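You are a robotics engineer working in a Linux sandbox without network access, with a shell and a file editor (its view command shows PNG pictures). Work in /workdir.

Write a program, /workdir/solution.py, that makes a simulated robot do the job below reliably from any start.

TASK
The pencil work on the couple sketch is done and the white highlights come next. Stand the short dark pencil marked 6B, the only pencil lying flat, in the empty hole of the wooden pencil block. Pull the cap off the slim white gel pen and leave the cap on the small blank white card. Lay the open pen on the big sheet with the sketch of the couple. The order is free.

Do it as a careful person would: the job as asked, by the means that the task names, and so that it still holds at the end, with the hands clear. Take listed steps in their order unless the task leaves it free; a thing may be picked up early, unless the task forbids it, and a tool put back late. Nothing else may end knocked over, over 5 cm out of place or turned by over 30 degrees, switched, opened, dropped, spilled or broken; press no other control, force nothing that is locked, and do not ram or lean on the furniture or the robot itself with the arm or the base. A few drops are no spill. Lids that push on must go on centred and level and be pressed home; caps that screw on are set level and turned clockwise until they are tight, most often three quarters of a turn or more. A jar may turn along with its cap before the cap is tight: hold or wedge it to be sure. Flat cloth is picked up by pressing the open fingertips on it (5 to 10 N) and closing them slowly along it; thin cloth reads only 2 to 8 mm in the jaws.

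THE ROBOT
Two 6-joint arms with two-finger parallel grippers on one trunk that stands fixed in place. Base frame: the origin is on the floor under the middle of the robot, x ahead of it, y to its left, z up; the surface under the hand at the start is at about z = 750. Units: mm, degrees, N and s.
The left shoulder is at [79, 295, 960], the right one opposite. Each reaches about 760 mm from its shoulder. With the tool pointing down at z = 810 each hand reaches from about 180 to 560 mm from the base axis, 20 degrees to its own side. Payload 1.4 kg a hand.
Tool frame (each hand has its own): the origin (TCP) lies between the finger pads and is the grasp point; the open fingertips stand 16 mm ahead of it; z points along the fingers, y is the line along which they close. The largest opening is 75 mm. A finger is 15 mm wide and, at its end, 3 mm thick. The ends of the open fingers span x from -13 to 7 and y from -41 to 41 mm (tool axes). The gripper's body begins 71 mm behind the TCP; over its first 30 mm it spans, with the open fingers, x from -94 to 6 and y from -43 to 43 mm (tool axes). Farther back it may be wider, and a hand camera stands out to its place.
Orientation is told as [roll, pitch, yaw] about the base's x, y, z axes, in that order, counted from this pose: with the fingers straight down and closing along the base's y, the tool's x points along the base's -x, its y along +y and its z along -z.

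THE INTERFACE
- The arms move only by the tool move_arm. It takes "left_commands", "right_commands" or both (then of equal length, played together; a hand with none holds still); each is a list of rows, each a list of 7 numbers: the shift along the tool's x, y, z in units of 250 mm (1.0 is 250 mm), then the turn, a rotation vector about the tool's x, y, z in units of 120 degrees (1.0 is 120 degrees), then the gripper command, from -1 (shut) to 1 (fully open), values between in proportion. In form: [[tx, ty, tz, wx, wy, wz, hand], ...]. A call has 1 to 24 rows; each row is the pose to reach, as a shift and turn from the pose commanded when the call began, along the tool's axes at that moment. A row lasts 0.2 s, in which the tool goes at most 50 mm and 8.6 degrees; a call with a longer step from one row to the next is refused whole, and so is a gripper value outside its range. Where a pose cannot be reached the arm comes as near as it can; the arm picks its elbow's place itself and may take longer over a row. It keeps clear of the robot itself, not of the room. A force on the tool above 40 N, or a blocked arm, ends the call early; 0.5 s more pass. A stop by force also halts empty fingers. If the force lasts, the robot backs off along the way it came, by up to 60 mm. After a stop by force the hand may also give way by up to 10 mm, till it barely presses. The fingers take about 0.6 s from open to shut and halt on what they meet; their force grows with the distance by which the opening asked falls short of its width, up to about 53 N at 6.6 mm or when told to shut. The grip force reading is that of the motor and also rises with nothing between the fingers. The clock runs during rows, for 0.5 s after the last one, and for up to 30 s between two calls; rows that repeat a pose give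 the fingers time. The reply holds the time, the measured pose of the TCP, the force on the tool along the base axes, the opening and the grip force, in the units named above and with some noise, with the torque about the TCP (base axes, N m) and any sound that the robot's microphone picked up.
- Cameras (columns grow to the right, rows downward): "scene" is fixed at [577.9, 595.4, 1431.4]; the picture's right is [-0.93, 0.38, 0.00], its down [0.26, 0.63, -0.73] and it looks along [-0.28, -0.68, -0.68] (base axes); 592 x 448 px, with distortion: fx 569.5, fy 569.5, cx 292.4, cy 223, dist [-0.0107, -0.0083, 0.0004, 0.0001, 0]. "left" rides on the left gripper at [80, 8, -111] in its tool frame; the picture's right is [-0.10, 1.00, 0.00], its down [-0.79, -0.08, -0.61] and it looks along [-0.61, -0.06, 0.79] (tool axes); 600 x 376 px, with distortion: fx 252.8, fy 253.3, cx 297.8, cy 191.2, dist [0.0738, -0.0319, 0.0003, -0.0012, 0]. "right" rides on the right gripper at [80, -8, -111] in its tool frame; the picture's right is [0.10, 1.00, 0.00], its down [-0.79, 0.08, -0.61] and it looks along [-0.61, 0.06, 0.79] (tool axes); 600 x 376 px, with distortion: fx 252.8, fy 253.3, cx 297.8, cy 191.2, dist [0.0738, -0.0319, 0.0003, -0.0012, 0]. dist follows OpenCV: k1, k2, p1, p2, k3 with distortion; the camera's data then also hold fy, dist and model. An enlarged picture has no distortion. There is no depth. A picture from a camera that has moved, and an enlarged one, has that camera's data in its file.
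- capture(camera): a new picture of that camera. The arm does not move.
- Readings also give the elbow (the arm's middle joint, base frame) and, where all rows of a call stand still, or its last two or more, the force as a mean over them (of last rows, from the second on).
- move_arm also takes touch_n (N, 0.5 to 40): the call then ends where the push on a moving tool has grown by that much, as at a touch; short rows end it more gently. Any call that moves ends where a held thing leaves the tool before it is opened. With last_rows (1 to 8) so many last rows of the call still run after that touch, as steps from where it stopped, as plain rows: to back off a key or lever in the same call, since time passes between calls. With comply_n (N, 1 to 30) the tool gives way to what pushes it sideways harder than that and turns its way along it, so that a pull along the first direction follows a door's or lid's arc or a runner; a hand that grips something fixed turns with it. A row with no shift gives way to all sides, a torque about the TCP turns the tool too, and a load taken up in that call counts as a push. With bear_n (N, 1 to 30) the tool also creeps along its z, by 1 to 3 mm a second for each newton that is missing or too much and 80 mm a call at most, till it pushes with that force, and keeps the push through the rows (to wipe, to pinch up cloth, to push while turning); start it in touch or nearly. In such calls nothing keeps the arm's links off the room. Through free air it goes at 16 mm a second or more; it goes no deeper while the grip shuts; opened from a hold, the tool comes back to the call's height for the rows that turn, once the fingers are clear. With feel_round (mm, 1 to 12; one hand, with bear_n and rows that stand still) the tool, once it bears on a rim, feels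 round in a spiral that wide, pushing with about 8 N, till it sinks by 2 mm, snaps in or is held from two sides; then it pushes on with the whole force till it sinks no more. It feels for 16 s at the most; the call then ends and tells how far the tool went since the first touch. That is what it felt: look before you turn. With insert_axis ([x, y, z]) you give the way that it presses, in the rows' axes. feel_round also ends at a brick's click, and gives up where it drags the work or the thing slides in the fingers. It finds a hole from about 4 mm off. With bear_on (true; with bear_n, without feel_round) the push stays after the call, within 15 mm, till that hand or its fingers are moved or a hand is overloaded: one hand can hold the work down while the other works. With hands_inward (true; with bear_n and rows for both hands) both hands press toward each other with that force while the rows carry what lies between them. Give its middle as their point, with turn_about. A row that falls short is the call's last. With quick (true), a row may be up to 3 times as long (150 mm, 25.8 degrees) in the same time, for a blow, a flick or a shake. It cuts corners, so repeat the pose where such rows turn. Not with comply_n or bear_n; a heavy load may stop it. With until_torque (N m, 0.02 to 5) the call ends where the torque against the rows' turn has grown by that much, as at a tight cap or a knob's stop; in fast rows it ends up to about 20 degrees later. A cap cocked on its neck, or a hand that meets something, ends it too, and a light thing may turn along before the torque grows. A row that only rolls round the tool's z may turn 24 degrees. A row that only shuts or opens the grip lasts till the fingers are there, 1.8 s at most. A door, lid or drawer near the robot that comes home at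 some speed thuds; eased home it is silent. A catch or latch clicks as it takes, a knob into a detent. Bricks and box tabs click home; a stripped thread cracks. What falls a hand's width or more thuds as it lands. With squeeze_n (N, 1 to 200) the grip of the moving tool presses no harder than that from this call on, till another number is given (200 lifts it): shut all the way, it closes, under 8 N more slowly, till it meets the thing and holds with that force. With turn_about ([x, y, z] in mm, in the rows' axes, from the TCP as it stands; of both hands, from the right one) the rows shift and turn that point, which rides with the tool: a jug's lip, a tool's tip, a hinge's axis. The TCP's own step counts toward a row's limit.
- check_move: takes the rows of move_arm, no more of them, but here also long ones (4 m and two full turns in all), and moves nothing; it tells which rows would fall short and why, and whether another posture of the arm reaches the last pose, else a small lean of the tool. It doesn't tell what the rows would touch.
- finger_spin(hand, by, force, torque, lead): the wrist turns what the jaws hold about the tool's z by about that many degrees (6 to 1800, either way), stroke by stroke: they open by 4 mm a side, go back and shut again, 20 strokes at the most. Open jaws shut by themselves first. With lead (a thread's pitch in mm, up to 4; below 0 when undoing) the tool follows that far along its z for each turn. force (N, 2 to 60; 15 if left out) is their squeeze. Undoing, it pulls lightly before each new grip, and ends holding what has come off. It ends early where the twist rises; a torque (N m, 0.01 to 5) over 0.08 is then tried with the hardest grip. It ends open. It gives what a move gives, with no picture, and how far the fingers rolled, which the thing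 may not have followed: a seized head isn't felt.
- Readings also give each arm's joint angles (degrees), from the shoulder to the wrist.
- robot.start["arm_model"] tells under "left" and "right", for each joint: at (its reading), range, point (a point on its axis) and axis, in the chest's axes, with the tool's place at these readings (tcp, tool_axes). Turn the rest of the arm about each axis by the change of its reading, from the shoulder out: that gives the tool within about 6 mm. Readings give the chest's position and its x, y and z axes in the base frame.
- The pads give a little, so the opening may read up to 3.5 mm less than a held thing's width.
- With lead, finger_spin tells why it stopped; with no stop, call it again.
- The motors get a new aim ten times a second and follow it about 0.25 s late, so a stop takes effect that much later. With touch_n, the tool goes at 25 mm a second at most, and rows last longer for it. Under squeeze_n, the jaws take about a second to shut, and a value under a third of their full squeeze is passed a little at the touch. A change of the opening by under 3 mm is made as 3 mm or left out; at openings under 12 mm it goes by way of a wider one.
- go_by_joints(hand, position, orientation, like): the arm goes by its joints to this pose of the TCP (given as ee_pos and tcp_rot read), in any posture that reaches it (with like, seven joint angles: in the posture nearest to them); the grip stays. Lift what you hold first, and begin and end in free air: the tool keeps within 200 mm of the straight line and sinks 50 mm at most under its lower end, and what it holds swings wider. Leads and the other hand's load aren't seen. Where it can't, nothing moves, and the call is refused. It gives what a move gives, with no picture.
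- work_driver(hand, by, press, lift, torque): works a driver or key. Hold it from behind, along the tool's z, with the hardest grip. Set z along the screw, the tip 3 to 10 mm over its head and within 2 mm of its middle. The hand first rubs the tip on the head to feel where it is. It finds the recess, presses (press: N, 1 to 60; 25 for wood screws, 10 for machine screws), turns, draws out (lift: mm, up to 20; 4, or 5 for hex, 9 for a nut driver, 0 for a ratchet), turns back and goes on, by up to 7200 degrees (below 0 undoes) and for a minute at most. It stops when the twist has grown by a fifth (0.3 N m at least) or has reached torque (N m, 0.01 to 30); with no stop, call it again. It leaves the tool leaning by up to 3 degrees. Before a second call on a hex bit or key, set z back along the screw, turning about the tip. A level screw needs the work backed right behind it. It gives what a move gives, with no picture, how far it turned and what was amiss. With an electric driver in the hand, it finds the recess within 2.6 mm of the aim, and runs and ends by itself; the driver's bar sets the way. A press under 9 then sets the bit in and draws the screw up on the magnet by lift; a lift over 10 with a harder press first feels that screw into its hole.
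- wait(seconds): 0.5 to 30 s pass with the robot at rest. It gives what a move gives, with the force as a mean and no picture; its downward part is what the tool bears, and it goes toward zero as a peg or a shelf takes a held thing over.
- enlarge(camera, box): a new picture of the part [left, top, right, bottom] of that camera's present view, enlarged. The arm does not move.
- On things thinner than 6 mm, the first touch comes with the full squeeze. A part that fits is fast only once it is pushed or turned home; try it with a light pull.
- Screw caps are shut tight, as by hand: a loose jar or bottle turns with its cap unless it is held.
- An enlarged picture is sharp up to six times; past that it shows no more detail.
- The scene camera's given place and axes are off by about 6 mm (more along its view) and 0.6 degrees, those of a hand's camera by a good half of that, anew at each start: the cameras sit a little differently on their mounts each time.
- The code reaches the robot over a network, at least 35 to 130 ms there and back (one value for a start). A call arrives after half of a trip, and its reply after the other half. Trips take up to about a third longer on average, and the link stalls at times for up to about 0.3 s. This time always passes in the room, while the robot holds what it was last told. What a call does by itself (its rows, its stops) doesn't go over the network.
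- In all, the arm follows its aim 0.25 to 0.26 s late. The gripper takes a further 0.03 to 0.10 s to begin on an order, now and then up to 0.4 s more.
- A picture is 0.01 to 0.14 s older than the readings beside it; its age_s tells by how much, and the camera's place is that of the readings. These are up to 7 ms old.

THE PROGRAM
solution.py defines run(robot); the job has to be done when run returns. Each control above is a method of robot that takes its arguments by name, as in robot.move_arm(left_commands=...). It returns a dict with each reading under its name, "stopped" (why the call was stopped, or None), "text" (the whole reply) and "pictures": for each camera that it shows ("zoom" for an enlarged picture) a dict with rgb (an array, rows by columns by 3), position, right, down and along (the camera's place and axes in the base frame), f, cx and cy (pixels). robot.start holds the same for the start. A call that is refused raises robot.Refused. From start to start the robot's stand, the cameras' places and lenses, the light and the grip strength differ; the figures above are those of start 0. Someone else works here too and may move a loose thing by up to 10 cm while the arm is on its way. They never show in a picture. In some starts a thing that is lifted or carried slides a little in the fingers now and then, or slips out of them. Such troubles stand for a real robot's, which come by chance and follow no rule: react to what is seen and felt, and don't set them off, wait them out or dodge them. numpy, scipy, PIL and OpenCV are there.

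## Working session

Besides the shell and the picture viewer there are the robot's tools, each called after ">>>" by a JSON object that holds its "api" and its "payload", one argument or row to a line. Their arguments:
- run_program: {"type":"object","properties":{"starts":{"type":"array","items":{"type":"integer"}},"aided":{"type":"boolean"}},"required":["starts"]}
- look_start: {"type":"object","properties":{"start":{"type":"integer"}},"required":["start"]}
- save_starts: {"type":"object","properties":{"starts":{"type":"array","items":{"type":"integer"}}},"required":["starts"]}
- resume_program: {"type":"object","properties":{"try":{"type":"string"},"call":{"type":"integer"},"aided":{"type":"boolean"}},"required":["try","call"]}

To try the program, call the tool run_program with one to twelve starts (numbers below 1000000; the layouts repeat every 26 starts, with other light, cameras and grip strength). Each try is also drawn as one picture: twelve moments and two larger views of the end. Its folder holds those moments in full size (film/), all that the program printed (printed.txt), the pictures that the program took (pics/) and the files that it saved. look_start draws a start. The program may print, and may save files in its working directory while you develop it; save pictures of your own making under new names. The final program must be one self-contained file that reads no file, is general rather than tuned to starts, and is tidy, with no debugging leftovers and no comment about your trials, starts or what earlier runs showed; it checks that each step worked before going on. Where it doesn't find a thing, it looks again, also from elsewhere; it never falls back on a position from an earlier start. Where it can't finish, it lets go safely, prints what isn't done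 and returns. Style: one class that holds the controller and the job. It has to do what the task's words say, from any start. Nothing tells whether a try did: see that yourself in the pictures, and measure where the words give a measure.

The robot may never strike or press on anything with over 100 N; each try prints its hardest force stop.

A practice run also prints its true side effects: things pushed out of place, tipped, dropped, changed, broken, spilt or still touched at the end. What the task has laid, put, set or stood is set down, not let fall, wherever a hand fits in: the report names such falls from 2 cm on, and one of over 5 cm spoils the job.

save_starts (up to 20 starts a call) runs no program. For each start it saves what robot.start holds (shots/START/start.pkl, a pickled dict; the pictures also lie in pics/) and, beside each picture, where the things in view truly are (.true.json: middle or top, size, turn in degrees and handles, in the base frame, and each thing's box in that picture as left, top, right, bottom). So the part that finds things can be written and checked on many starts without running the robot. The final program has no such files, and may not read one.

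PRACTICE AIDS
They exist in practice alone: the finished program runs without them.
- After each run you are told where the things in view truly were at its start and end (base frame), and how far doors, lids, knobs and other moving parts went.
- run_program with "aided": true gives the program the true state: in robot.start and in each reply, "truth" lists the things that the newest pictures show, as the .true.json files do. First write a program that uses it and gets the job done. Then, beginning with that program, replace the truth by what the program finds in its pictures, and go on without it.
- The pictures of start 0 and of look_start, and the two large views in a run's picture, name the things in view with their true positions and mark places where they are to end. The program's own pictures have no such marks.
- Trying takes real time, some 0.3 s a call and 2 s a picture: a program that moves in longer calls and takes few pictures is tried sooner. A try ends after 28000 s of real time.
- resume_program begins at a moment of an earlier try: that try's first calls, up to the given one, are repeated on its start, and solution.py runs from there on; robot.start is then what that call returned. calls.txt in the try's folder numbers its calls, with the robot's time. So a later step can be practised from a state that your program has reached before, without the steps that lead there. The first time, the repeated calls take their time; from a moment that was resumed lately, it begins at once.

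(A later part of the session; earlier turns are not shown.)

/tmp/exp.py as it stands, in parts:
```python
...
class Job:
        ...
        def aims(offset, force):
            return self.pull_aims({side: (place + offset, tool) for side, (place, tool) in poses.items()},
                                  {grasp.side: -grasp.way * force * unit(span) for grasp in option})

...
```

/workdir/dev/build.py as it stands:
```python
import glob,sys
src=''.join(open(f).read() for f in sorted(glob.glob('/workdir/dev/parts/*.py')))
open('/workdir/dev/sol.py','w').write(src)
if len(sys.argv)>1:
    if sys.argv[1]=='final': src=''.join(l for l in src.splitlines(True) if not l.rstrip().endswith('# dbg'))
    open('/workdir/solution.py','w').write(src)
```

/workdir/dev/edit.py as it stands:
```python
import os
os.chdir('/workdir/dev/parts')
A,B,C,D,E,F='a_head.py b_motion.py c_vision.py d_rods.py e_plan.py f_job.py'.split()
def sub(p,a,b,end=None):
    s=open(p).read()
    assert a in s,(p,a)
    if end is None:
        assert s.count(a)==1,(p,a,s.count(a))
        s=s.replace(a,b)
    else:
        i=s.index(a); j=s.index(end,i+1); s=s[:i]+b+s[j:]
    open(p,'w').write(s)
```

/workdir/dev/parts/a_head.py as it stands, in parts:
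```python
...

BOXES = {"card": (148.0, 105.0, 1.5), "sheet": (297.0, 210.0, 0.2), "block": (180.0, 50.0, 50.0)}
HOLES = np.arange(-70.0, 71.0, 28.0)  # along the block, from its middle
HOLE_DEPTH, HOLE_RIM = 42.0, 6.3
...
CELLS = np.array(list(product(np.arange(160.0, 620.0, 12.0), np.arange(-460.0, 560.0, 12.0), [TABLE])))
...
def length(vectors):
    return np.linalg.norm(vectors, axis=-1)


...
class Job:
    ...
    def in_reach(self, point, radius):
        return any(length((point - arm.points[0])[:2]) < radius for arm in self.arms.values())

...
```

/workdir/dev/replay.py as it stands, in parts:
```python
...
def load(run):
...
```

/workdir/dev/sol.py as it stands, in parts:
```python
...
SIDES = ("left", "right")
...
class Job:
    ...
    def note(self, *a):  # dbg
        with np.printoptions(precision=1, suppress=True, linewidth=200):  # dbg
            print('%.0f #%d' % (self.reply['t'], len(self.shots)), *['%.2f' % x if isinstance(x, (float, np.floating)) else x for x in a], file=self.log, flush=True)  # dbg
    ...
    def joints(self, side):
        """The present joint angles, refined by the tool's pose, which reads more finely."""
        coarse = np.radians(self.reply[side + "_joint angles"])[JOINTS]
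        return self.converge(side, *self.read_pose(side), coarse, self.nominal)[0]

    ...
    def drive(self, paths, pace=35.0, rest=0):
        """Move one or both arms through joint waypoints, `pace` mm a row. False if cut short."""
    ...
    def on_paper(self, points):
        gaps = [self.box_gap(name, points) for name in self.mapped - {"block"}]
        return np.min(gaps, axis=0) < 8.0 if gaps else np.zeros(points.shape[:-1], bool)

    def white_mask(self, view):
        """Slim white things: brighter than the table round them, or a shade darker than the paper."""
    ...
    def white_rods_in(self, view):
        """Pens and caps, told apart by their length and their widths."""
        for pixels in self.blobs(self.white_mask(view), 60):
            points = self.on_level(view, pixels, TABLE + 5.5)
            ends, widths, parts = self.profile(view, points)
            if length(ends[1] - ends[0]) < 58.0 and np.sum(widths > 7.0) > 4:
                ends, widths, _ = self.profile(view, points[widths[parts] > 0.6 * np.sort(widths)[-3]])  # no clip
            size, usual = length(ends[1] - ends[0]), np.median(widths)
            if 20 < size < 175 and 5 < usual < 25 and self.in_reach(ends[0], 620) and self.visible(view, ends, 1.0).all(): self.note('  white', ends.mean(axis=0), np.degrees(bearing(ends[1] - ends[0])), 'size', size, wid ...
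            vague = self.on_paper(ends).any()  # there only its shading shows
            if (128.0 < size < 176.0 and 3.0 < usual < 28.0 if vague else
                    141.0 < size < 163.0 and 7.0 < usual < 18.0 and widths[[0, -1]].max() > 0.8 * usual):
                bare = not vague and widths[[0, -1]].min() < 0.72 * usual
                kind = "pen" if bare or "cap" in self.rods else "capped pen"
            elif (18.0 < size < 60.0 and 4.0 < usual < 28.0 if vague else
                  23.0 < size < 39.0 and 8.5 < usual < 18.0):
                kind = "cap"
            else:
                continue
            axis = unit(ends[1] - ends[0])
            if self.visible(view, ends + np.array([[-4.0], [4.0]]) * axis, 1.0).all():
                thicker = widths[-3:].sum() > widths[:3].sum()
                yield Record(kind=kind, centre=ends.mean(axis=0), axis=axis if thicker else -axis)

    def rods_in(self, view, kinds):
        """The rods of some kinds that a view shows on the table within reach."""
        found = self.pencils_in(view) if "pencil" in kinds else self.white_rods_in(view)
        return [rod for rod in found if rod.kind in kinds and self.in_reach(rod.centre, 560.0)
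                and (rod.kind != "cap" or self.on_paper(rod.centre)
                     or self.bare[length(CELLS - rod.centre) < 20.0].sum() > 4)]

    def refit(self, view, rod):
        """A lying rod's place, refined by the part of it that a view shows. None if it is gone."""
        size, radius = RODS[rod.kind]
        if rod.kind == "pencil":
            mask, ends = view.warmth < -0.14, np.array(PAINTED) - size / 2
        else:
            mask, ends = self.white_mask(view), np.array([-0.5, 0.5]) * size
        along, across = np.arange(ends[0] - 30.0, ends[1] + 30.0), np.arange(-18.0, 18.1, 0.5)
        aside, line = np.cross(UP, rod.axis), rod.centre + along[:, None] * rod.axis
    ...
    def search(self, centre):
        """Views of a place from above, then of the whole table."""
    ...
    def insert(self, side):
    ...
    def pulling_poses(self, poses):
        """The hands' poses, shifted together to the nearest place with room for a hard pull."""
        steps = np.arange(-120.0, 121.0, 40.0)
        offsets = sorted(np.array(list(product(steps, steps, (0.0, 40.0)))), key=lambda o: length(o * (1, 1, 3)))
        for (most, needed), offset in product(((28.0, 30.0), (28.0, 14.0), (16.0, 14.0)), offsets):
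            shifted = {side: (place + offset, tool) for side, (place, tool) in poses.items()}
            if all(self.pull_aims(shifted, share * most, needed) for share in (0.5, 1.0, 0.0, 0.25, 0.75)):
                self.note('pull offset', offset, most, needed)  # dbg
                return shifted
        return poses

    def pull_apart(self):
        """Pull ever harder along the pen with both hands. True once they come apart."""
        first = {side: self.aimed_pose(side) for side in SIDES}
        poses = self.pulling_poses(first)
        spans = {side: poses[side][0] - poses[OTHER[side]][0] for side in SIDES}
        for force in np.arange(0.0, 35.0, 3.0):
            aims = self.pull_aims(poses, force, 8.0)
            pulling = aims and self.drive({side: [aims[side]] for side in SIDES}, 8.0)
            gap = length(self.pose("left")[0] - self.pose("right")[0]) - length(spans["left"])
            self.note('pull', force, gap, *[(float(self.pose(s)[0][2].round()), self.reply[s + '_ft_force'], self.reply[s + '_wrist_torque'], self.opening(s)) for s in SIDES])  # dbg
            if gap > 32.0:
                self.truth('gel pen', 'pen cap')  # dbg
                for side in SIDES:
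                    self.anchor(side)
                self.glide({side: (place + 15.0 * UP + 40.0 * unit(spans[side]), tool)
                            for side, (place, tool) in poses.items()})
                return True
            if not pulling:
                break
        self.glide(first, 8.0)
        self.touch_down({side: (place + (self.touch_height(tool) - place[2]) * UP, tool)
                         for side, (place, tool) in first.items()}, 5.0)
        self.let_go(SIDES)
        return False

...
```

>>> {"api": "run_program", "payload": {
  "starts": [9],
  "aided": true
}}

```text
start 9: the program ran to its end; ended at 70 s after 53 calls; force stops 0; side effects: none; picture: runs/013_start9/film.png
truly, at the start (base frame, mm): drawing pencil middle [330.0, 50.0, 753.0], turned 0.0 degrees; hole 4 of the pencil block top [424.0, -100.0, 758.0], turned 0.0 degrees; gel pen middle [350.0, 200.0, 755.0], turned -90.0 degrees; sketch sheet middle [625.0, 108.0, 750.0], its own corners [[476.0, 212.0, 750.0], [477.0, 2.0, 750.0], [774.0, 3.0, 750.0], [773.0, 213.0, 750.0]], 100% lying open; drawing pencil middle [340.0, -100.0, 845.0], turned 11.0 degrees; drawing pencil middle [368.0, -100.0, 836.0], turned -7.0 degrees; drawing pencil middle [396.0, -100.0, 839.0], turned -12.0 degrees; drawing pencil middle [452.0, -100.0, 845.0], turned -1.0 degrees; pencil block middle [410.0, -100.0, 775.0], turned 0.0 degrees; drawing pencil middle [480.0, -100.0, 836.0], turned -1.0 degrees; pen cap middle [350.0, 143.0, 757.0], turned -90.0 degrees; small mount board middle [390.0, 380.0, 751.0], turned -90.0 degrees; block eraser middle [550.0, -175.0, 756.0], turned 10.0 degrees; battery eraser middle [583.0, -244.0, 759.0], turned -6.0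 degrees; eraser button middle [604.0, -247.0, 769.0], slid to -0.0 (shut 0.0, open 2.0); blending brush middle [645.0, 265.0, 754.0], turned -179.0 degrees
truly, at the end (base frame, mm): drawing pencil middle [330.0, 50.0, 753.0], turned 0.0 degrees; hole 4 of the pencil block top [424.0, -100.0, 758.0], turned 0.0 degrees; gel pen middle [347.0, 198.0, 755.0], turned -90.0 degrees; sketch sheet middle [625.0, 108.0, 750.0], its own corners [[476.0, 212.0, 750.0], [477.0, 2.0, 750.0], [774.0, 3.0, 750.0], [773.0, 213.0, 750.0]], 100% lying open; pen cap middle [347.0, 141.0, 757.0], turned -90.0 degrees; small mount board middle [390.0, 380.0, 751.0], turned -90.0 degrees; drawing pencil middle [340.0, -100.0, 845.0], turned 11.0 degrees; drawing pencil middle [368.0, -100.0, 836.0], turned -7.0 degrees; drawing pencil middle [396.0, -100.0, 839.0], turned -12.0 degrees; pencil block middle [410.0, -100.0, 775.0], turned 0.0 degrees; drawing pencil middle [452.0, -100.0, 845.0], turned -1.0 degrees; drawing pencil middle [480.0, -100.0, 836.0], turned -1.0 degrees; blending brush middle [645.0, 265.0, 754.0], turned -179.0 degrees; blending stump middle [661.0, 254.0, 755.0], turned 180.0 degrees; paper slip middle [672.0, -5.0, 750.0], its own corners [[700.0, 1.0, 750.0], [643.0, 0.0, 750.0], [643.0, -10.0, 750.0], [700.0, -10.0, 750.0]], 100% lying open; yellow artificial flower bunch middle [694.0, -30.0, 782.0], turned -90.0 degrees
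truly, parts that move: eraser button slides from 0 (shut) to 2 (open) mm: -0 at the start, -0 to -0 on the way, -0 at the end; eraser nib turns from 0 (shut) to 360 (open) degrees: -0 at the start, -0 to -0 on the way, -0 at the end
```

```bash
cd /workdir/runs; grep -A30 "take" 013_start9/log.txt | grep -v "reg \|travel\|down" | cut -c1-200; tail -22 013_start9/log.txt | cut -c1-220
```

```text
20 #9 take capped pen (namespace(side='left', along=-62.0, way=1, lean=38.0, opening=36.0), namespace(side='right', along=22.0, way=-1, lean=38.0, opening=36.0))
32 #10   refit left capped pen slide 0.00 off -0.35 slant -0.01 176 154.00 [-5.  15.5] [1.  2.6]
32 #11   refit right capped pen slide 0.00 off -0.04 slant -0.00 163 154.00 [-7.   0.5] [2.3 0.8]
36 #12   refit left capped pen slide 0.00 off 0.16 slant 0.00 194 154.00 [-9.  29.5] [1.5 4.2]
36 #13   refit right capped pen slide 0.00 off -0.15 slant 0.01 188 154.00 [-30.    2.5] [3.5 1.1]
44 #13 gripped [(8.0, 52.7, array([-48.6,   1.2,  38.4])), (8.6, 52.9, array([-15.7,   0.6,  13.7]))]
44 #13 touch left -1.68 sigma 2.84
44 #13 touch right -1.30 sigma 3.09
46 #13 pull offset [ 0. 40.  0.] 28.00 30.00
47 #13 pull 0.00 1.77 (788.0, [-2.5, -3.5, 0.3], [-0.15, 0.16, -0.03], 7.9) (788.0, [-8.6, -12.9, 1.4], [0.23, -0.17, 0.15], 8.5)
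49 #13 pull 3.00 5.78 (791.0, [2.5, -0.1, -2.7], [-0.11, -0.05, 0.03], 7.9) (790.0, [0.9, 3.1, 0.5], [0.16, -0.03, -0.02], 8.5)
50 #13 pull 6.00 8.42 (804.0, [-0.7, -4.6, -3.2], [-0.02, -0.15, 0.03], 7.9) (803.0, [4.2, 10.5, 0.7], [0.12, -0.05, -0.04], 8.5)
51 #13 pull 9.00 10.76 (820.0, [-0.5, -7.5, -3.6], [0.03, -0.07, 0.08], 7.9) (819.0, [4.1, 11.6, -0.4], [0.18, -0.04, -0.04], 8.5)
52 #13 pull 12.00 12.47 (836.0, [-0.1, -11.3, -3.2], [-0.03, -0.15, 0.07], 7.9) (834.0, [3.1, 15.1, 0.7], [0.16, -0.09, -0.04], 8.5)
40 #13   down left 9.00 [-1.3 -0.3 -1.8] [ 0.4 -0.6  0.2] [-1.8, 1.6, 8.6]
40 #13   down right 9.00 [ 0.5  1.2 -1.5] [ 0.2 -0.3 -0.1] [-3.4, -4.9, 3.2]
41 #13   down right 12.00 [ 0.5  1.2 -1.5] [ 0.2 -0.3 -0.1] [-1.9, -2.4, 3.6]
44 #13 gripped [(8.0, 52.7, array([-48.6,   1.2,  38.4])), (8.6, 52.9, array([-15.7,   0.6,  13.7]))]
44 #13 touch left -1.68 sigma 2.84
44 #13 touch right -1.30 sigma 3.09
46 #13 pull offset [ 0. 40.  0.] 28.00 30.00
47 #13 pull 0.00 1.77 (788.0, [-2.5, -3.5, 0.3], [-0.15, 0.16, -0.03], 7.9) (788.0, [-8.6, -12.9, 1.4], [0.23, -0.17, 0.15], 8.5)
49 #13 pull 3.00 5.78 (791.0, [2.5, -0.1, -2.7], [-0.11, -0.05, 0.03], 7.9) (790.0, [0.9, 3.1, 0.5], [0.16, -0.03, -0.02], 8.5)
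50 #13 pull 6.00 8.42 (804.0, [-0.7, -4.6, -3.2], [-0.02, -0.15, 0.03], 7.9) (803.0, [4.2, 10.5, 0.7], [0.12, -0.05, -0.04], 8.5)
51 #13 pull 9.00 10.76 (820.0, [-0.5, -7.5, -3.6], [0.03, -0.07, 0.08], 7.9) (819.0, [4.1, 11.6, -0.4], [0.18, -0.04, -0.04], 8.5)
52 #13 pull 12.00 12.47 (836.0, [-0.1, -11.3, -3.2], [-0.03, -0.15, 0.07], 7.9) (834.0, [3.1, 15.1, 0.7], [0.16, -0.09, -0.04], 8.5)
54 #13 pull 15.00 13.99 (850.0, [0.5, -13.6, -3.6], [-0.03, -0.11, 0.0], 7.9) (848.0, [3.1, 18.6, 0.2], [0.1, -0.06, -0.13], 8.5)
55 #13 pull 18.00 15.31 (864.0, [4.9, -13.0, -2.3], [-0.09, -0.1, 0.03], 7.9) (861.0, [1.4, 18.5, -0.9], [0.24, -0.07, -0.04], 8.5)
56 #13 pull 21.00 16.83 (874.0, [-0.4, -18.4, -3.2], [-0.06, -0.15, 0.0], 7.9) (871.0, [-0.9, 19.0, -0.1], [0.21, -0.02, -0.07], 8.5)
57 #13 pull 24.00 18.30 (885.0, [6.5, -19.5, -3.0], [-0.1, -0.03, 0.16], 7.9) (882.0, [-5.0, 16.9, -0.4], [0.3, -0.22, -0.04], 8.5)
58 #13 pull 27.00 19.78 (892.0, [0.7, -21.5, -2.7], [-0.17, -0.1, 0.06], 7.9) (888.0, [-4.7, 19.0, -1.4], [0.37, -0.27, -0.07], 8.5)
58 #13 pull 30.00 19.78 (892.0, [0.7, -21.5, -2.7], [-0.17, -0.1, 0.06], 7.9) (888.0, [-4.7, 19.0, -1.4], [0.37, -0.27, -0.07], 8.5)
66 #13   down left -5.00 [-0.7 -0.4  8.7] [ 0.1  0.2 -0.2] [-0.6, 2.1, 1.8]
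66 #13   down right -5.00 [ 0.7 -1.5  8.9] [-0.6 -0.4 -0.4] [1.8, 0.4, 1.6]
66 #13   down left 0.00 [-0.6 -0.6  3.8] [ 0.1  0.2 -0.3] [-1.4, 1.5, 2.7]
66 #13   down right 0.00 [ 0.5 -1.6  3.8] [-0.7 -0.4 -0.3] [0.9, -0.4, 2.7]
```

```bash
cd /workdir/dev; cat > /tmp/e.py <<'E'
import sys; sys.path.insert(0,'/workdir/dev')
from edit import *
sub(F,'((28.0, 30.0), (28.0, 14.0), (16.0, 14.0))','((40.0, 20.0), (28.0, 14.0), (16.0, 14.0))')
sub(F,'np.arange(0.0, 35.0, 3.0)','np.arange(0.0, 46.0, 3.0)')
sub(F,'''            if gap > 32.0:
''','''            self.note('   dq', *[np.degrees(self.arms[s].aim - self.joints(s)) for s in SIDES])  # dbg
            if gap > 32.0:
''')
E
python3 /tmp/e.py; python3 build.py; cat sol.py exp_pull.txt > ../solution.py
```

```text
(no output)
```

>>> {"api": "run_program", "payload": {
  "starts": [10],
  "aided": true
}}

```text
start 10: the program ran to its end; ended at 76 s after 57 calls; force stops 0; side effects: none; picture: runs/014_start10/film.png
truly, at the start (base frame, mm): drawing pencil middle [280.0, 0.0, 753.0], turned 0.0 degrees; hole 4 of the pencil block top [374.0, -150.0, 758.0], turned 0.0 degrees; gel pen middle [300.0, 150.0, 755.0], turned -90.0 degrees; sketch sheet middle [575.0, 58.0, 750.0], its own corners [[426.0, 162.0, 750.0], [427.0, -48.0, 750.0], [724.0, -47.0, 750.0], [723.0, 163.0, 750.0]], 100% lying open; drawing pencil middle [346.0, -150.0, 839.0], turned -12.0 degrees; drawing pencil middle [402.0, -150.0, 845.0], turned -1.0 degrees; drawing pencil middle [318.0, -150.0, 836.0], turned -7.0 degrees; drawing pencil middle [290.0, -150.0, 845.0], turned 11.0 degrees; drawing pencil middle [430.0, -150.0, 836.0], turned -1.0 degrees; pencil block middle [360.0, -150.0, 775.0],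 turned 0.0 degrees; block eraser middle [500.0, -225.0, 756.0], turned 10.0 degrees; pen cap middle [300.0, 93.0, 757.0], turned -90.0 degrees; small mount board middle [340.0, 330.0, 751.0], turned -90.0 degrees; battery eraser middle [533.0, -294.0, 759.0], turned -6.0 degrees; eraser button middle [554.0, -297.0, 769.0], slid to -0.0 (shut 0.0, open 2.0); kneaded eraser middle [615.0, -220.0, 756.0]
truly, at the end (base frame, mm): drawing pencil middle [280.0, 0.0, 753.0], turned 0.0 degrees; gel pen middle [294.0, 148.0, 755.0], turned -93.0 degrees; sketch sheet middle [575.0, 58.0, 750.0], its own corners [[426.0, 162.0, 750.0], [427.0, -48.0, 750.0], [724.0, -47.0, 750.0], [723.0, 163.0, 750.0]], 100% lying open; pen cap middle [291.0, 91.0, 757.0], turned -93.0 degrees; small mount board middle [340.0, 330.0, 751.0], turned -90.0 degrees; drawing pencil middle [290.0, -150.0, 845.0], turned 11.0 degrees; drawing pencil middle [318.0, -150.0, 836.0], turned -7.0 degrees; drawing pencil middle [346.0, -150.0, 839.0], turned -12.0 degrees; pencil block middle [360.0, -150.0, 775.0], turned 0.0 degrees; blending brush middle [595.0, 215.0, 754.0], turned -179.0 degrees; blending stump middle [611.0, 204.0, 755.0], turned 180.0 degrees; paper slip middle [622.0, -55.0, 750.0], its own corners [[650.0, -49.0, 750.0], [593.0, -50.0, 750.0], [593.0, -60.0, 750.0], [650.0, -60.0, 750.0]], 100% lying open; block eraser middle [500.0, -225.0, 756.0], turned 10.0 degrees; yellow artificial flower bunch middle [644.0, -80.0, 782.0], turned -90.0 degrees; blue artificial flower bunch middle [647.0, -92.0, 784.0], turned -90.0 degrees; red artificial flower bunch middle [661.0, -74.0, 783.0], turned -90.0 degrees
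truly, parts that move: eraser button slides from 0 (shut) to 2 (open) mm: -0 at the start, -0 to -0 on the way, -0 at the end; eraser nib turns from 0 (shut) to 360 (open) degrees: -0 at the start, -0 to -0 on the way, -0 at the end
```

```bash
cd /workdir/runs; grep "pull\|dq\|CUT" 014_start10/log.txt | cut -c1-200
```

```text
53 #15 pull offset [-40.   0.   0.] 40.00 20.00
55 #15 pull 0.00 -3.14 (788.0, [3.8, 1.9, -2.7], [0.0, 0.01, -0.02], 7.6) (787.0, [1.7, 1.5, 0.6], [0.09, 0.07, 0.0], 8.5)
55 #15    dq [ 0.2 -1.   0.6 -0.7 -0.7  0.4] [ 0.1 -0.5  1.1  0.   0.4  0.1]
56 #15 pull 3.00 0.32 (794.0, [0.5, -0.3, -4.9], [-0.01, -0.1, -0.01], 7.6) (793.0, [2.4, 4.7, 0.0], [0.12, 0.04, 0.01], 8.5)
56 #15    dq [-0.1 -0.5 -0.2  0.4  1.8  0.1] [-0.2  0.   0.9  4.7  1.5  0.1]
57 #15 pull 6.00 3.45 (812.0, [-0.9, -3.8, -3.5], [-0.04, -0.13, -0.03], 7.6) (810.0, [1.6, 7.8, -1.8], [0.23, 0.06, -0.02], 8.5)
57 #15    dq [-0.6 -0.7 -0.7  1.2  4.5 -0. ] [-0.5  0.3  1.4  7.9  2.6  0. ]
59 #15 pull 9.00 4.99 (830.0, [2.0, -8.3, -2.9], [0.05, -0.06, -0.01], 7.6) (828.0, [1.7, 13.7, -1.2], [0.13, 0.05, -0.11], 8.5)
59 #15    dq [-1.  -0.8 -0.3  1.1  7.1  0.2] [-0.9  0.6  2.1 11.3  3.6  0. ]
60 #15 pull 12.00 5.99 (846.0, [0.7, -9.8, -3.4], [-0.02, -0.06, 0.08], 7.6) (843.0, [0.8, 13.5, 0.1], [0.29, 0.0, -0.02], 8.5)
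60 #15    dq [-1.4 -0.4 -0.7  1.5  9.7  0. ] [-1.3  0.8  2.6 15.   4.8  0.1]
61 #15 pull 15.00 7.03 (861.0, [0.2, -12.9, -3.6], [-0.07, -0.04, 0.01], 7.6) (857.0, [2.2, 15.7, 0.7], [0.29, 0.12, 0.0], 8.5)
61 #15    dq [-1.9 -0.7 -0.3  1.3 12.4  0.2] [-1.7  1.   3.3 18.2  5.8 -0.2]
62 #15 pull 18.00 8.17 (873.0, [-0.1, -15.1, -2.7], [-0.06, -0.05, -0.01], 7.6) (869.0, [2.3, 18.9, 1.4], [0.38, 0.06, 0.02], 8.5)
62 #15    dq [-2.2 -0.2 -0.6  1.7 15.  -0.1] [-2.1  1.2  3.5 22.2  6.9 -0.2]
64 #15 pull 21.00 9.07 (880.0, [0.0, -16.5, -3.4], [-0.21, -0.1, -0.05], 7.6) (876.0, [2.2, 20.1, 0.4], [0.47, 0.05, 0.06], 8.5)
64 #15    dq [-2.7 -0.5 -0.8  2.1 17.6 -0.2] [-2.5  0.8  4.8 24.6  8.  -0.1]
65 #15 pull 24.00 12.26 (888.0, [-0.2, -19.4, -3.4], [-0.11, -0.03, -0.01], 7.6) (882.0, [1.8, 23.6, 0.9], [0.41, 0.16, 0.05], 8.5)
65 #15    dq [-3.  -0.9 -0.3  1.8 20.3  0. ] [-2.8  0.9  5.  28.   9.2 -0.1]
66 #15 CUT stopped in row 3 (right hand): the arm was blocked; the commanded pose is now the measured one ['stops so far: 1', 'stopped in row 3 (right hand): the arm was blocked; the commanded pose is
66 #15 pull 27.00 -1.91 (893.0, [-0.4, -1.3, 0.1], [-0.11, -0.04, 0.0], 7.6) (889.0, [-1.0, -1.3, -0.2], [0.13, -0.07, 0.01], 8.5)
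66 #15    dq [0. 0. 0. 0. 0. 0.] [0. 0. 0. 0. 0. 0.]
```

```bash
cd /workdir/dev; cat > /tmp/e.py <<'E'
import sys; sys.path.insert(0,'/workdir/dev')
from edit import *
sub(F,'((40.0, 20.0), (28.0, 14.0), (16.0, 14.0))','((36.0, 25.0), (28.0, 14.0), (17.0, 14.0))')
sub(F,'''        for force in np.arange(0.0, 46.0, 3.0):
''','''        for force, pace in PULLS:
''')
sub(F,'''            pulling = aims and self.drive({side: [aims[side]] for side in SIDES}, 8.0)
''','''            if not aims:
                break
            self.drive({side: [aims[side]] for side in SIDES}, pace)
''')
sub(F,'''            if not pulling:
                break
''','')
sub(F,'''            self.note('   dq', *[np.degrees(self.arms[s].aim - self.joints(s)) for s in SIDES])  # dbg
''','')
sub(A,'''
BOXES = {''','''# Pulls on the cap, in N and mm a row. The soft wrists give the hardest ones only as brisk tugs.
PULLS = [(force, 10.0) for force in (0.0, 5.0, 8.0, 11.0, 14.0, 17.0, 20.0)] + [(28.0, 45.0), (36.0, 45.0)]

BOXES = {''')
E
python3 /tmp/e.py; python3 build.py dev
```

```text
(no output)
```

>>> {"api": "run_program", "payload": {
  "starts": [100,104,105,107]
}}

```text
start 100: the program ran to its end; ended at 396 s after 419 calls; force stops 0; side effects: none; picture: runs/015_start100/film.png
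truly, at the start (base frame, mm): drawing pencil middle [330.0, -50.0, 753.0], turned 0.0 degrees; hole 4 of the pencil block top [424.0, -200.0, 758.0], turned 0.0 degrees; gel pen middle [350.0, 100.0, 755.0], turned -90.0 degrees; sketch sheet middle [625.0, 8.0, 750.0], its own corners [[476.0, 112.0, 750.0], [477.0, -98.0, 750.0], [774.0, -97.0, 750.0], [773.0, 113.0, 750.0]], 100% lying open; drawing pencil middle [340.0, -200.0, 845.0], turned 11.0 degrees; drawing pencil middle [368.0, -200.0, 836.0], turned -7.0 degrees; drawing pencil middle [396.0, -200.0, 839.0], turned -12.0 degrees; drawing pencil middle [452.0, -200.0, 845.0], turned -1.0 degrees; pen cap middle [350.0, 43.0, 757.0], turned -90.0 degrees; small mount board middle [390.0, 280.0, 751.0], turned -90.0 degrees; drawing pencil middle [480.0, -200.0, 836.0], turned -1.0 degrees; pencil block middle [410.0, -200.0, 775.0], turned 0.0 degrees; blending brush middle [645.0, 165.0, 754.0], turned -179.0 degrees; blending stump middle [661.0, 154.0, 755.0], turned 180.0 degrees; block eraser middle [550.0, -275.0, 756.0], turned 10.0 degrees; battery eraser middle [583.0, -344.0, 759.0], turned -6.0 degrees
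truly, at the end (base frame, mm): drawing pencil middle [423.0, -200.0, 816.0], turned 162.0 degrees; hole 4 of the pencil block top [424.0, -200.0, 758.0], turned 0.0 degrees; gel pen middle [588.0, 7.0, 755.0], turned -43.0 degrees; sketch sheet middle [625.0, 8.0, 750.0], its own corners [[476.0, 112.0, 750.0], [477.0, -98.0, 750.0], [774.0, -97.0, 750.0], [773.0, 113.0, 750.0]], 100% lying open; drawing pencil middle [340.0, -200.0, 845.0], turned 9.0 degrees; drawing pencil middle [368.0, -200.0, 836.0], turned -4.0 degrees; drawing pencil middle [396.0, -200.0, 839.0], turned 2.0 degrees; drawing pencil middle [452.0, -200.0, 845.0], turned -6.0 degrees; pen cap middle [389.0, 278.0, 759.0], turned 180.0 degrees; small mount board middle [390.0, 280.0, 751.0], turned -90.0 degrees; drawing pencil middle [480.0, -200.0, 836.0], turned 16.0 degrees; pencil block middle [410.0, -200.0, 775.0], turned 0.0 degrees; block eraser middle [550.0, -275.0, 756.0], turned 10.0 degrees; battery eraser middle [583.0, -344.0, 759.0], turned -6.0 degrees; eraser button middle [604.0, -347.0, 769.0], slid to -0.0 (shut 0.0, open 2.0); sandpaper lead pointer middle [590.0, -425.0, 754.0], turned 3.0 degrees
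truly, parts that move: eraser button slides from 0 (shut) to 2 (open) mm: -0 at the start, -0 to -0 on the way, -0 at the end; eraser nib turns from 0 (shut) to 360 (open) degrees: -0 at the start, -0 to -0 on the way, -0 at the end
Not done: lay the open pen on the sheet

start 104: the program ran to its end; ended at 212 s after 174 calls; force stops 0; side effects: none; picture: runs/015_start104/film.png
truly, at the start (base frame, mm): drawing pencil middle [330.0, 50.0, 753.0], turned 0.0 degrees; hole 4 of the pencil block top [424.0, -100.0, 758.0], turned 0.0 degrees; gel pen middle [350.0, 200.0, 755.0], turned -90.0 degrees; sketch sheet middle [625.0, 108.0, 750.0], its own corners [[476.0, 212.0, 750.0], [477.0, 2.0, 750.0], [774.0, 3.0, 750.0], [773.0, 213.0, 750.0]], 100% lying open; drawing pencil middle [340.0, -100.0, 845.0], turned 11.0 degrees; drawing pencil middle [368.0, -100.0, 836.0], turned -7.0 degrees; drawing pencil middle [396.0, -100.0, 839.0], turned -12.0 degrees; drawing pencil middle [452.0, -100.0, 845.0], turned -1.0 degrees; pen cap middle [350.0, 143.0, 757.0], turned -90.0 degrees; drawing pencil middle [480.0, -100.0, 836.0], turned -1.0 degrees; pencil block middle [410.0, -100.0, 775.0], turned 0.0 degrees; small mount board middle [390.0, 380.0, 751.0], turned -90.0 degrees; block eraser middle [550.0, -175.0, 756.0], turned 10.0 degrees; battery eraser middle [583.0, -244.0, 759.0], turned -6.0 degrees; blending brush middle [645.0, 265.0, 754.0], turned -179.0 degrees; blending stump middle [661.0, 254.0, 755.0], turned 180.0 degrees
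truly, at the end (base frame, mm): drawing pencil middle [425.0, -101.0, 816.0], turned -29.0 degrees; hole 4 of the pencil block top [424.0, -100.0, 758.0], turned 0.0 degrees; gel pen middle [586.0, 108.0, 755.0], turned -53.0 degrees; sketch sheet middle [625.0, 108.0, 750.0], its own corners [[476.0, 212.0, 750.0], [477.0, 2.0, 750.0], [774.0, 3.0, 750.0], [773.0, 213.0, 750.0]], 100% lying open; pen cap middle [387.0, 377.0, 759.0], turned -76.0 degrees; small mount board middle [390.0, 380.0, 751.0], turned -90.0 degrees; drawing pencil middle [340.0, -100.0, 845.0], turned 2.0 degrees; drawing pencil middle [368.0, -100.0, 836.0], turned -4.0 degrees; drawing pencil middle [396.0, -100.0, 839.0], turned 1.0 degrees; drawing pencil middle [452.0, -100.0, 845.0], turned 3.0 degrees; drawing pencil middle [480.0, -100.0, 836.0], turned 5.0 degrees; pencil block middle [410.0, -100.0, 775.0], turned 0.0 degrees; battery eraser middle [583.0, -244.0, 759.0], turned -6.0 degrees; sandpaper lead pointer middle [590.0, -325.0, 754.0], turned 3.0 degrees; block eraser middle [550.0, -175.0, 756.0], turned 10.0 degrees; shavings tray middle [438.0, -652.0, 773.0], turned -90.0 degrees
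truly, parts that move: eraser button slides from 0 (shut) to 2 (open) mm: -0 at the start, -0 to -0 on the way, -0 at the end; eraser nib turns from 0 (shut) to 360 (open) degrees: -0 at the start, -0 to -0 on the way, -0 at the end

start 105: the program ran to its end; ended at 257 s after 208 calls; force stops 0; side effects: none; picture: runs/015_start105/film.png
truly, at the start (base frame, mm): drawing pencil middle [280.0, 0.0, 753.0], turned 0.0 degrees; hole 4 of the pencil block top [374.0, -150.0, 758.0], turned 0.0 degrees; gel pen middle [300.0, 150.0, 755.0], turned -90.0 degrees; sketch sheet middle [575.0, 58.0, 750.0], its own corners [[426.0, 162.0, 750.0], [427.0, -48.0, 750.0], [724.0, -47.0, 750.0], [723.0, 163.0, 750.0]], 100% lying open; drawing pencil middle [290.0, -150.0, 845.0], turned 11.0 degrees; drawing pencil middle [318.0, -150.0, 836.0], turned -7.0 degrees; drawing pencil middle [346.0, -150.0, 839.0], turned -12.0 degrees; drawing pencil middle [402.0, -150.0, 845.0], turned -1.0 degrees; drawing pencil middle [430.0, -150.0, 836.0], turned -1.0 degrees; pencil block middle [360.0, -150.0, 775.0], turned 0.0 degrees; pen cap middle [300.0, 93.0, 757.0], turned -90.0 degrees; small mount board middle [340.0, 330.0, 751.0], turned -90.0 degrees; block eraser middle [500.0, -225.0, 756.0], turned 10.0 degrees; blending brush middle [595.0, 215.0, 754.0], turned -179.0 degrees; blending stump middle [611.0, 204.0, 755.0], turned 180.0 degrees; battery eraser middle [533.0, -294.0, 759.0], turned -6.0 degrees
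truly, at the end (base frame, mm): drawing pencil middle [374.0, -152.0, 816.0], turned 30.0 degrees; hole 4 of the pencil block top [374.0, -150.0, 758.0], turned 0.0 degrees; gel pen middle [574.0, 58.0, 755.0], turned -31.0 degrees; sketch sheet middle [575.0, 58.0, 750.0], its own corners [[426.0, 162.0, 750.0], [427.0, -48.0, 750.0], [724.0, -47.0, 750.0], [723.0, 163.0, 750.0]], 100% lying open; pen cap middle [337.0, 322.0, 759.0], turned -19.0 degrees; small mount board middle [340.0, 330.0, 751.0], turned -90.0 degrees; drawing pencil middle [290.0, -150.0, 845.0], turned -2.0 degrees; drawing pencil middle [318.0, -150.0, 836.0], turned 12.0 degrees; drawing pencil middle [346.0, -150.0, 839.0], turned 13.0 degrees; drawing pencil middle [402.0, -150.0, 845.0], turned 4.0 degrees; drawing pencil middle [430.0, -151.0, 836.0], turned -2.0 degrees; pencil block middle [360.0, -150.0, 775.0], turned 0.0 degrees; battery eraser middle [533.0, -294.0, 759.0], turned -6.0 degrees; block eraser middle [500.0, -225.0, 756.0], turned 10.0 degrees; eraser button middle [554.0, -297.0, 769.0], slid to -0.0 (shut 0.0, open 2.0); sandpaper lead pointer middle [540.0, -375.0, 754.0], turned 3.0 degrees
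truly, parts that move: eraser button slides from 0 (shut) to 2 (open) mm: -0 at the start, -0 to -0 on the way, -0 at the end; eraser nib turns from 0 (shut) to 360 (open) degrees: -0 at the start, -0 to -0 on the way, -0 at the end

start 107: the program ran to its end; ended at 198 s after 153 calls; force stops 0; side effects: none; picture: runs/015_start107/film.png
truly, at the start (base frame, mm): drawing pencil middle [330.0, 50.0, 753.0], turned 0.0 degrees; hole 4 of the pencil block top [424.0, -100.0, 758.0], turned 0.0 degrees; gel pen middle [350.0, 200.0, 755.0], turned -90.0 degrees; sketch sheet middle [625.0, 108.0, 750.0], its own corners [[476.0, 212.0, 750.0], [477.0, 2.0, 750.0], [774.0, 3.0, 750.0], [773.0, 213.0, 750.0]], 100% lying open; drawing pencil middle [340.0, -100.0, 845.0], turned 11.0 degrees; drawing pencil middle [368.0, -100.0, 836.0], turned -7.0 degrees; drawing pencil middle [396.0, -100.0, 839.0], turned -12.0 degrees; drawing pencil middle [452.0, -100.0, 845.0], turned -1.0 degrees; pencil block middle [410.0, -100.0, 775.0], turned 0.0 degrees; pen cap middle [350.0, 143.0, 757.0], turned -90.0 degrees; drawing pencil middle [480.0, -100.0, 836.0], turned -1.0 degrees; small mount board middle [390.0, 380.0, 751.0], turned -90.0 degrees; block eraser middle [550.0, -175.0, 756.0], turned 10.0 degrees; battery eraser middle [583.0, -244.0, 759.0], turned -6.0 degrees; eraser button middle [604.0, -247.0, 769.0], slid to -0.0 (shut 0.0, open 2.0); blending brush middle [645.0, 265.0, 754.0], turned -179.0 degrees
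truly, at the end (base frame, mm): drawing pencil middle [424.0, -101.0, 816.0], turned -85.0 degrees; hole 4 of the pencil block top [424.0, -100.0, 758.0], turned 0.0 degrees; gel pen middle [586.0, 107.0, 755.0], turned -60.0 degrees; sketch sheet middle [624.0, 108.0, 750.0], its own corners [[475.0, 212.0, 750.0], [476.0, 2.0, 750.0], [773.0, 4.0, 750.0], [772.0, 214.0, 750.0]], 100% lying open; pen cap middle [386.0, 379.0, 759.0], turned -77.0 degrees; small mount board middle [390.0, 380.0, 751.0], turned -90.0 degrees; drawing pencil middle [340.0, -100.0, 845.0], turned 3.0 degrees; drawing pencil middle [368.0, -100.0, 836.0], turned 5.0 degrees; drawing pencil middle [396.0, -100.0, 839.0], turned 0.0 degrees; drawing pencil middle [452.0, -100.0, 845.0], turned 4.0 degrees; drawing pencil middle [480.0, -101.0, 836.0], turned 6.0 degrees; pencil block middle [410.0, -100.0, 775.0], turned 0.0 degrees; battery eraser middle [583.0, -244.0, 759.0], turned -6.0 degrees; sandpaper lead pointer middle [590.0, -325.0, 754.0], turned 3.0 degrees; block eraser middle [550.0, -175.0, 756.0], turned 10.0 degrees; eraser button middle [604.0, -247.0, 769.0], slid to -0.0 (shut 0.0, open 2.0)
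truly, parts that move: eraser button slides from 0 (shut) to 2 (open) mm: -0 at the start, -0 to -0 on the way, -0 at the end; eraser nib turns from 0 (shut) to 360 (open) degrees: -0 at the start, -0 to -0 on the way, -0 at the end
```

```bash
cd /workdir; cat > dev/brief.sh <<'E'
#!/bin/bash
for d in /workdir/runs/$1*; do echo "== $(basename $d)"; python3 - "$d/log.txt" <<'P'
import sys,re
out=[]
for l in open(sys.argv[1]):
    w=l.split()
    if len(w)<3: continue
    t,n,k=w[:3]
    if k=='STEP': out.append(f"{t}s{n}:{w[3]}={w[-1][0]}")
    elif k=='pull' and w[3]!='offset' and float(w[4])>32: out.append(f"pop@{w[3]}")
    elif k=='peck': out.append('peck')
    elif k=='gauge': out.append('g')
    elif k=='slide' and abs(float(w[3]))>3: out.append('slide'+w[3])
    elif k=='CUT': out.append(f"CUT{n}("+l[l.find('CUT')+4:][:70]+")")
    elif k in('RIM','LOST','NO','NOT','relay','moved?','SLIP','GONE'): out.append(n+' '.join(w[2:6])[:40])
    elif k=='take': out.append('take:'+w[3]+('' if 'side' not in l else '/'+re.search("side='(.)",l).group(1)))
    elif k=='set': out.append('aside'+('=None' if 'None' in l else ''))
print(' '.join(out))
P
done
E
chmod +x dev/brief.sh; dev/brief.sh 015
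```

```text
== 015_start100
take:pencil/r g g peck 69s#26:stand=T take:capped/l pop@17.00 aside 118s#31:pull=T #73NOT FOUND ('pen',) 174s#73:lay=F take:cap/l 209s#78:leave=T 209s#79:stand=T 209s#79:pull=T #122NOT FOUND ('pen',) 258s#122:lay=F #165NOT FOUND ('pen',) 303s#165:lay=F #207NOT FOUND ('pen',) 348s#207:lay=F #249NOT FOUND ('pen',) 391s#249:lay=F
== 015_start104
take:pencil/l g g peck 59s#24:stand=T take:capped/l pop@17.00 aside 114s#31:pull=T 156s#49:lay=T take:cap/l 190s#55:leave=T 190s#57:stand=T 190s#57:pull=T 206s#64:lay=T
== 015_start105
take:pencil/l g peck #20RIM [ 1.3 -2.1 g g g peck 88s#34:stand=T take:capped/l pop@20.00 aside 143s#39:pull=T 189s#60:lay=T take:cap/l 226s#65:leave=T 226s#67:stand=T 226s#67:pull=T 253s#80:lay=T
== 015_start107
take:pencil/l g g peck 69s#27:stand=T take:capped/l pop@20.00 aside 130s#32:pull=T 152s#34:lay=T take:cap/l 190s#39:leave=T 190s#41:stand=T 190s#41:pull=T 194s#42:lay=T
```

View /workdir/runs/015_start105/film.png

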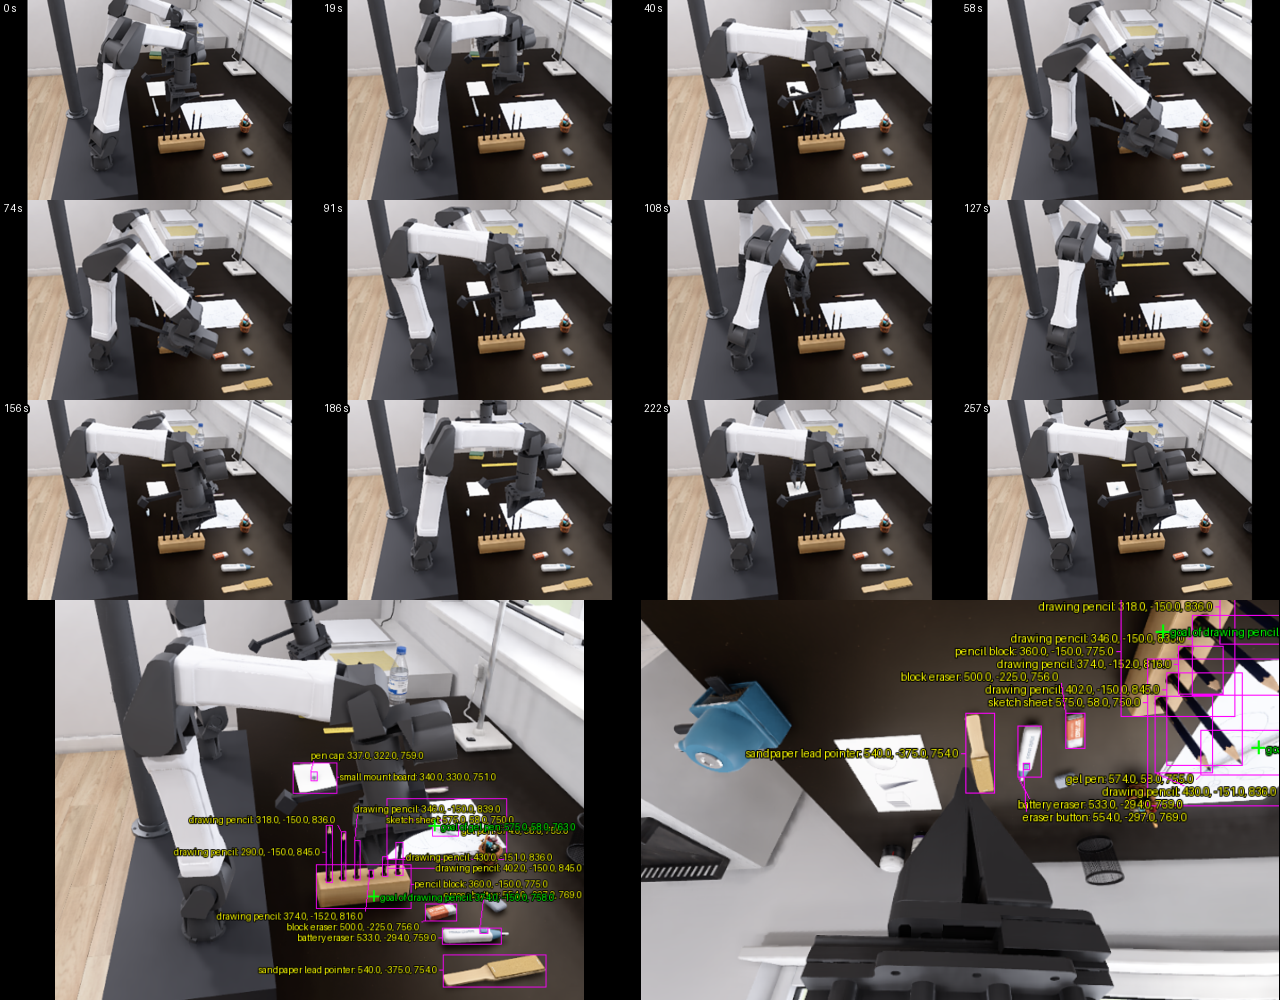

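```bash
cd /workdir/dev; cat > masks.py <<'E'
import sys; sys.path.insert(0,'/workdir/dev')
from replay import *
tiles=[]
for arg in sys.argv[1:]:
    run,ns=arg.split(':')
    job,get=load(run)
    for n in map(int,ns.split(',')):
        v=get(n)
        m=job.white_mask(v).astype(np.uint8)
        a=v.rgb[...,::-1].copy()
        cv2.drawContours(a,cv2.findContours(m,cv2.RETR_LIST,cv2.CHAIN_APPROX_NONE)[0],-1,(0,0,255),1)
        a=cv2.resize(a,(600,376)); cv2.putText(a,f'{run} {n} {v.rgb.shape}',(5,15),0,0.5,(0,200,0))
        tiles.append(a)
while len(tiles)%3: tiles.append(tiles[0]*0)
cv2.imwrite('/tmp/m.png',np.vstack([np.hstack(tiles[i:i+3]) for i in range(0,len(tiles),3)]))
E
python3 masks.py 015_start100:33,34,37 015_start104:33,34,37 015_start105:41,42,45
```

```text
(no output)
```

View /tmp/m.png

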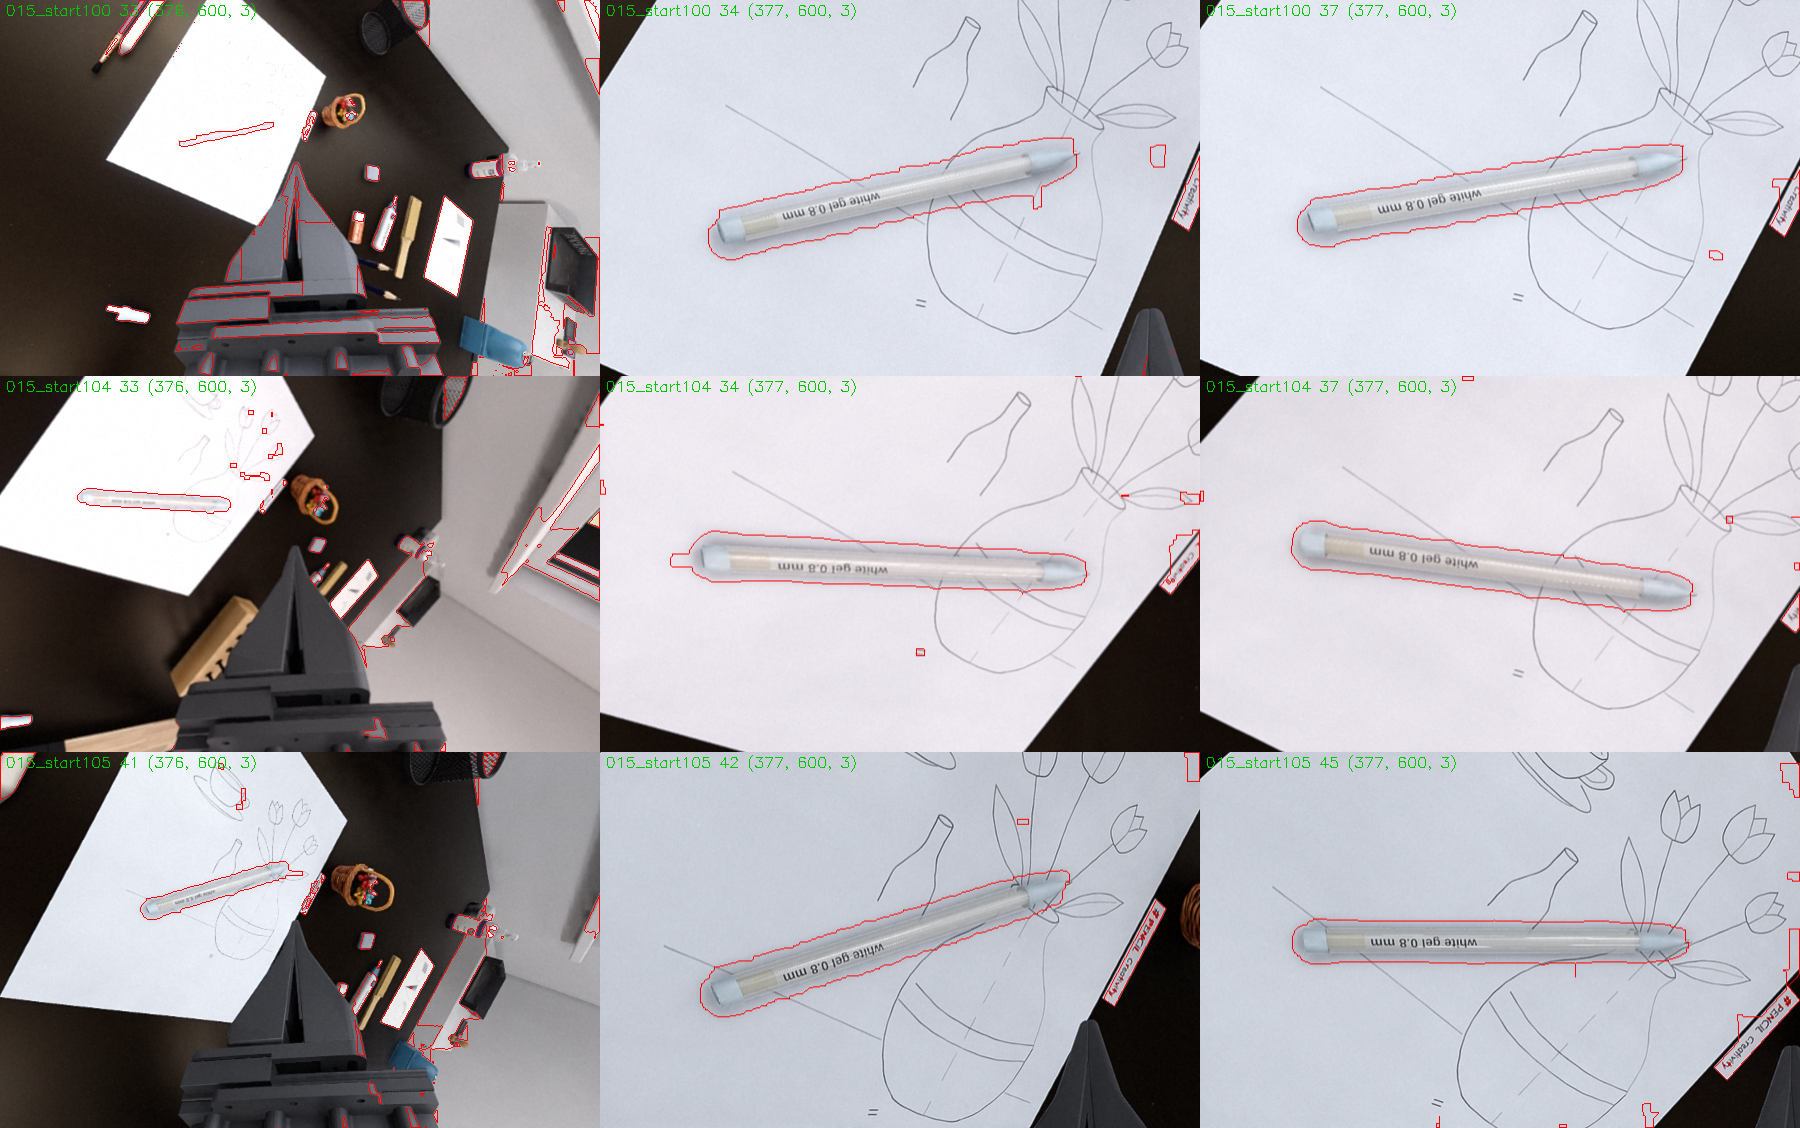

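```bash
cd /workdir/dev; cat > /tmp/e.py <<'E'
import sys; sys.path.insert(0,'/workdir/dev')
from edit import *
sub(D,'''            elif (18.0 < size < 60.0 and 4.0 < usual < 28.0 if vague else
                  23.0 < size < 39.0 and 8.5 < usual < 18.0):
''','''            elif 23.0 < size < (60.0 if vague else 39.0) and 8.5 < usual < (28.0 if vague else 18.0):
''')
sub(D,'''        return [rod for rod in found if rod.kind in kinds and self.in_reach''','''        return [rod for rod in found if rod.kind in kinds and self.plausible(rod)]

    def plausible(self, rod):
        """Whether a rod can have come to where it seems to be. Other small white things look like the cap."""
        if rod.kind != "cap":
            return self.on_paper(rod.centre) or self.in_reach(rod.centre, 560.0)
        was_bare = self.bare[length(CELLS - rod.centre) < 20.0].sum() > 4
        return (was_bare or self.on_paper(rod.centre)) and self.in_reach(rod.centre, 560.0)

''','    def refit(self')
sub(D,'that a view shows on the table within reach."""','that a view shows on the table."""')
E
python3 /tmp/e.py; python3 build.py dev
```

```text
(no output)
```

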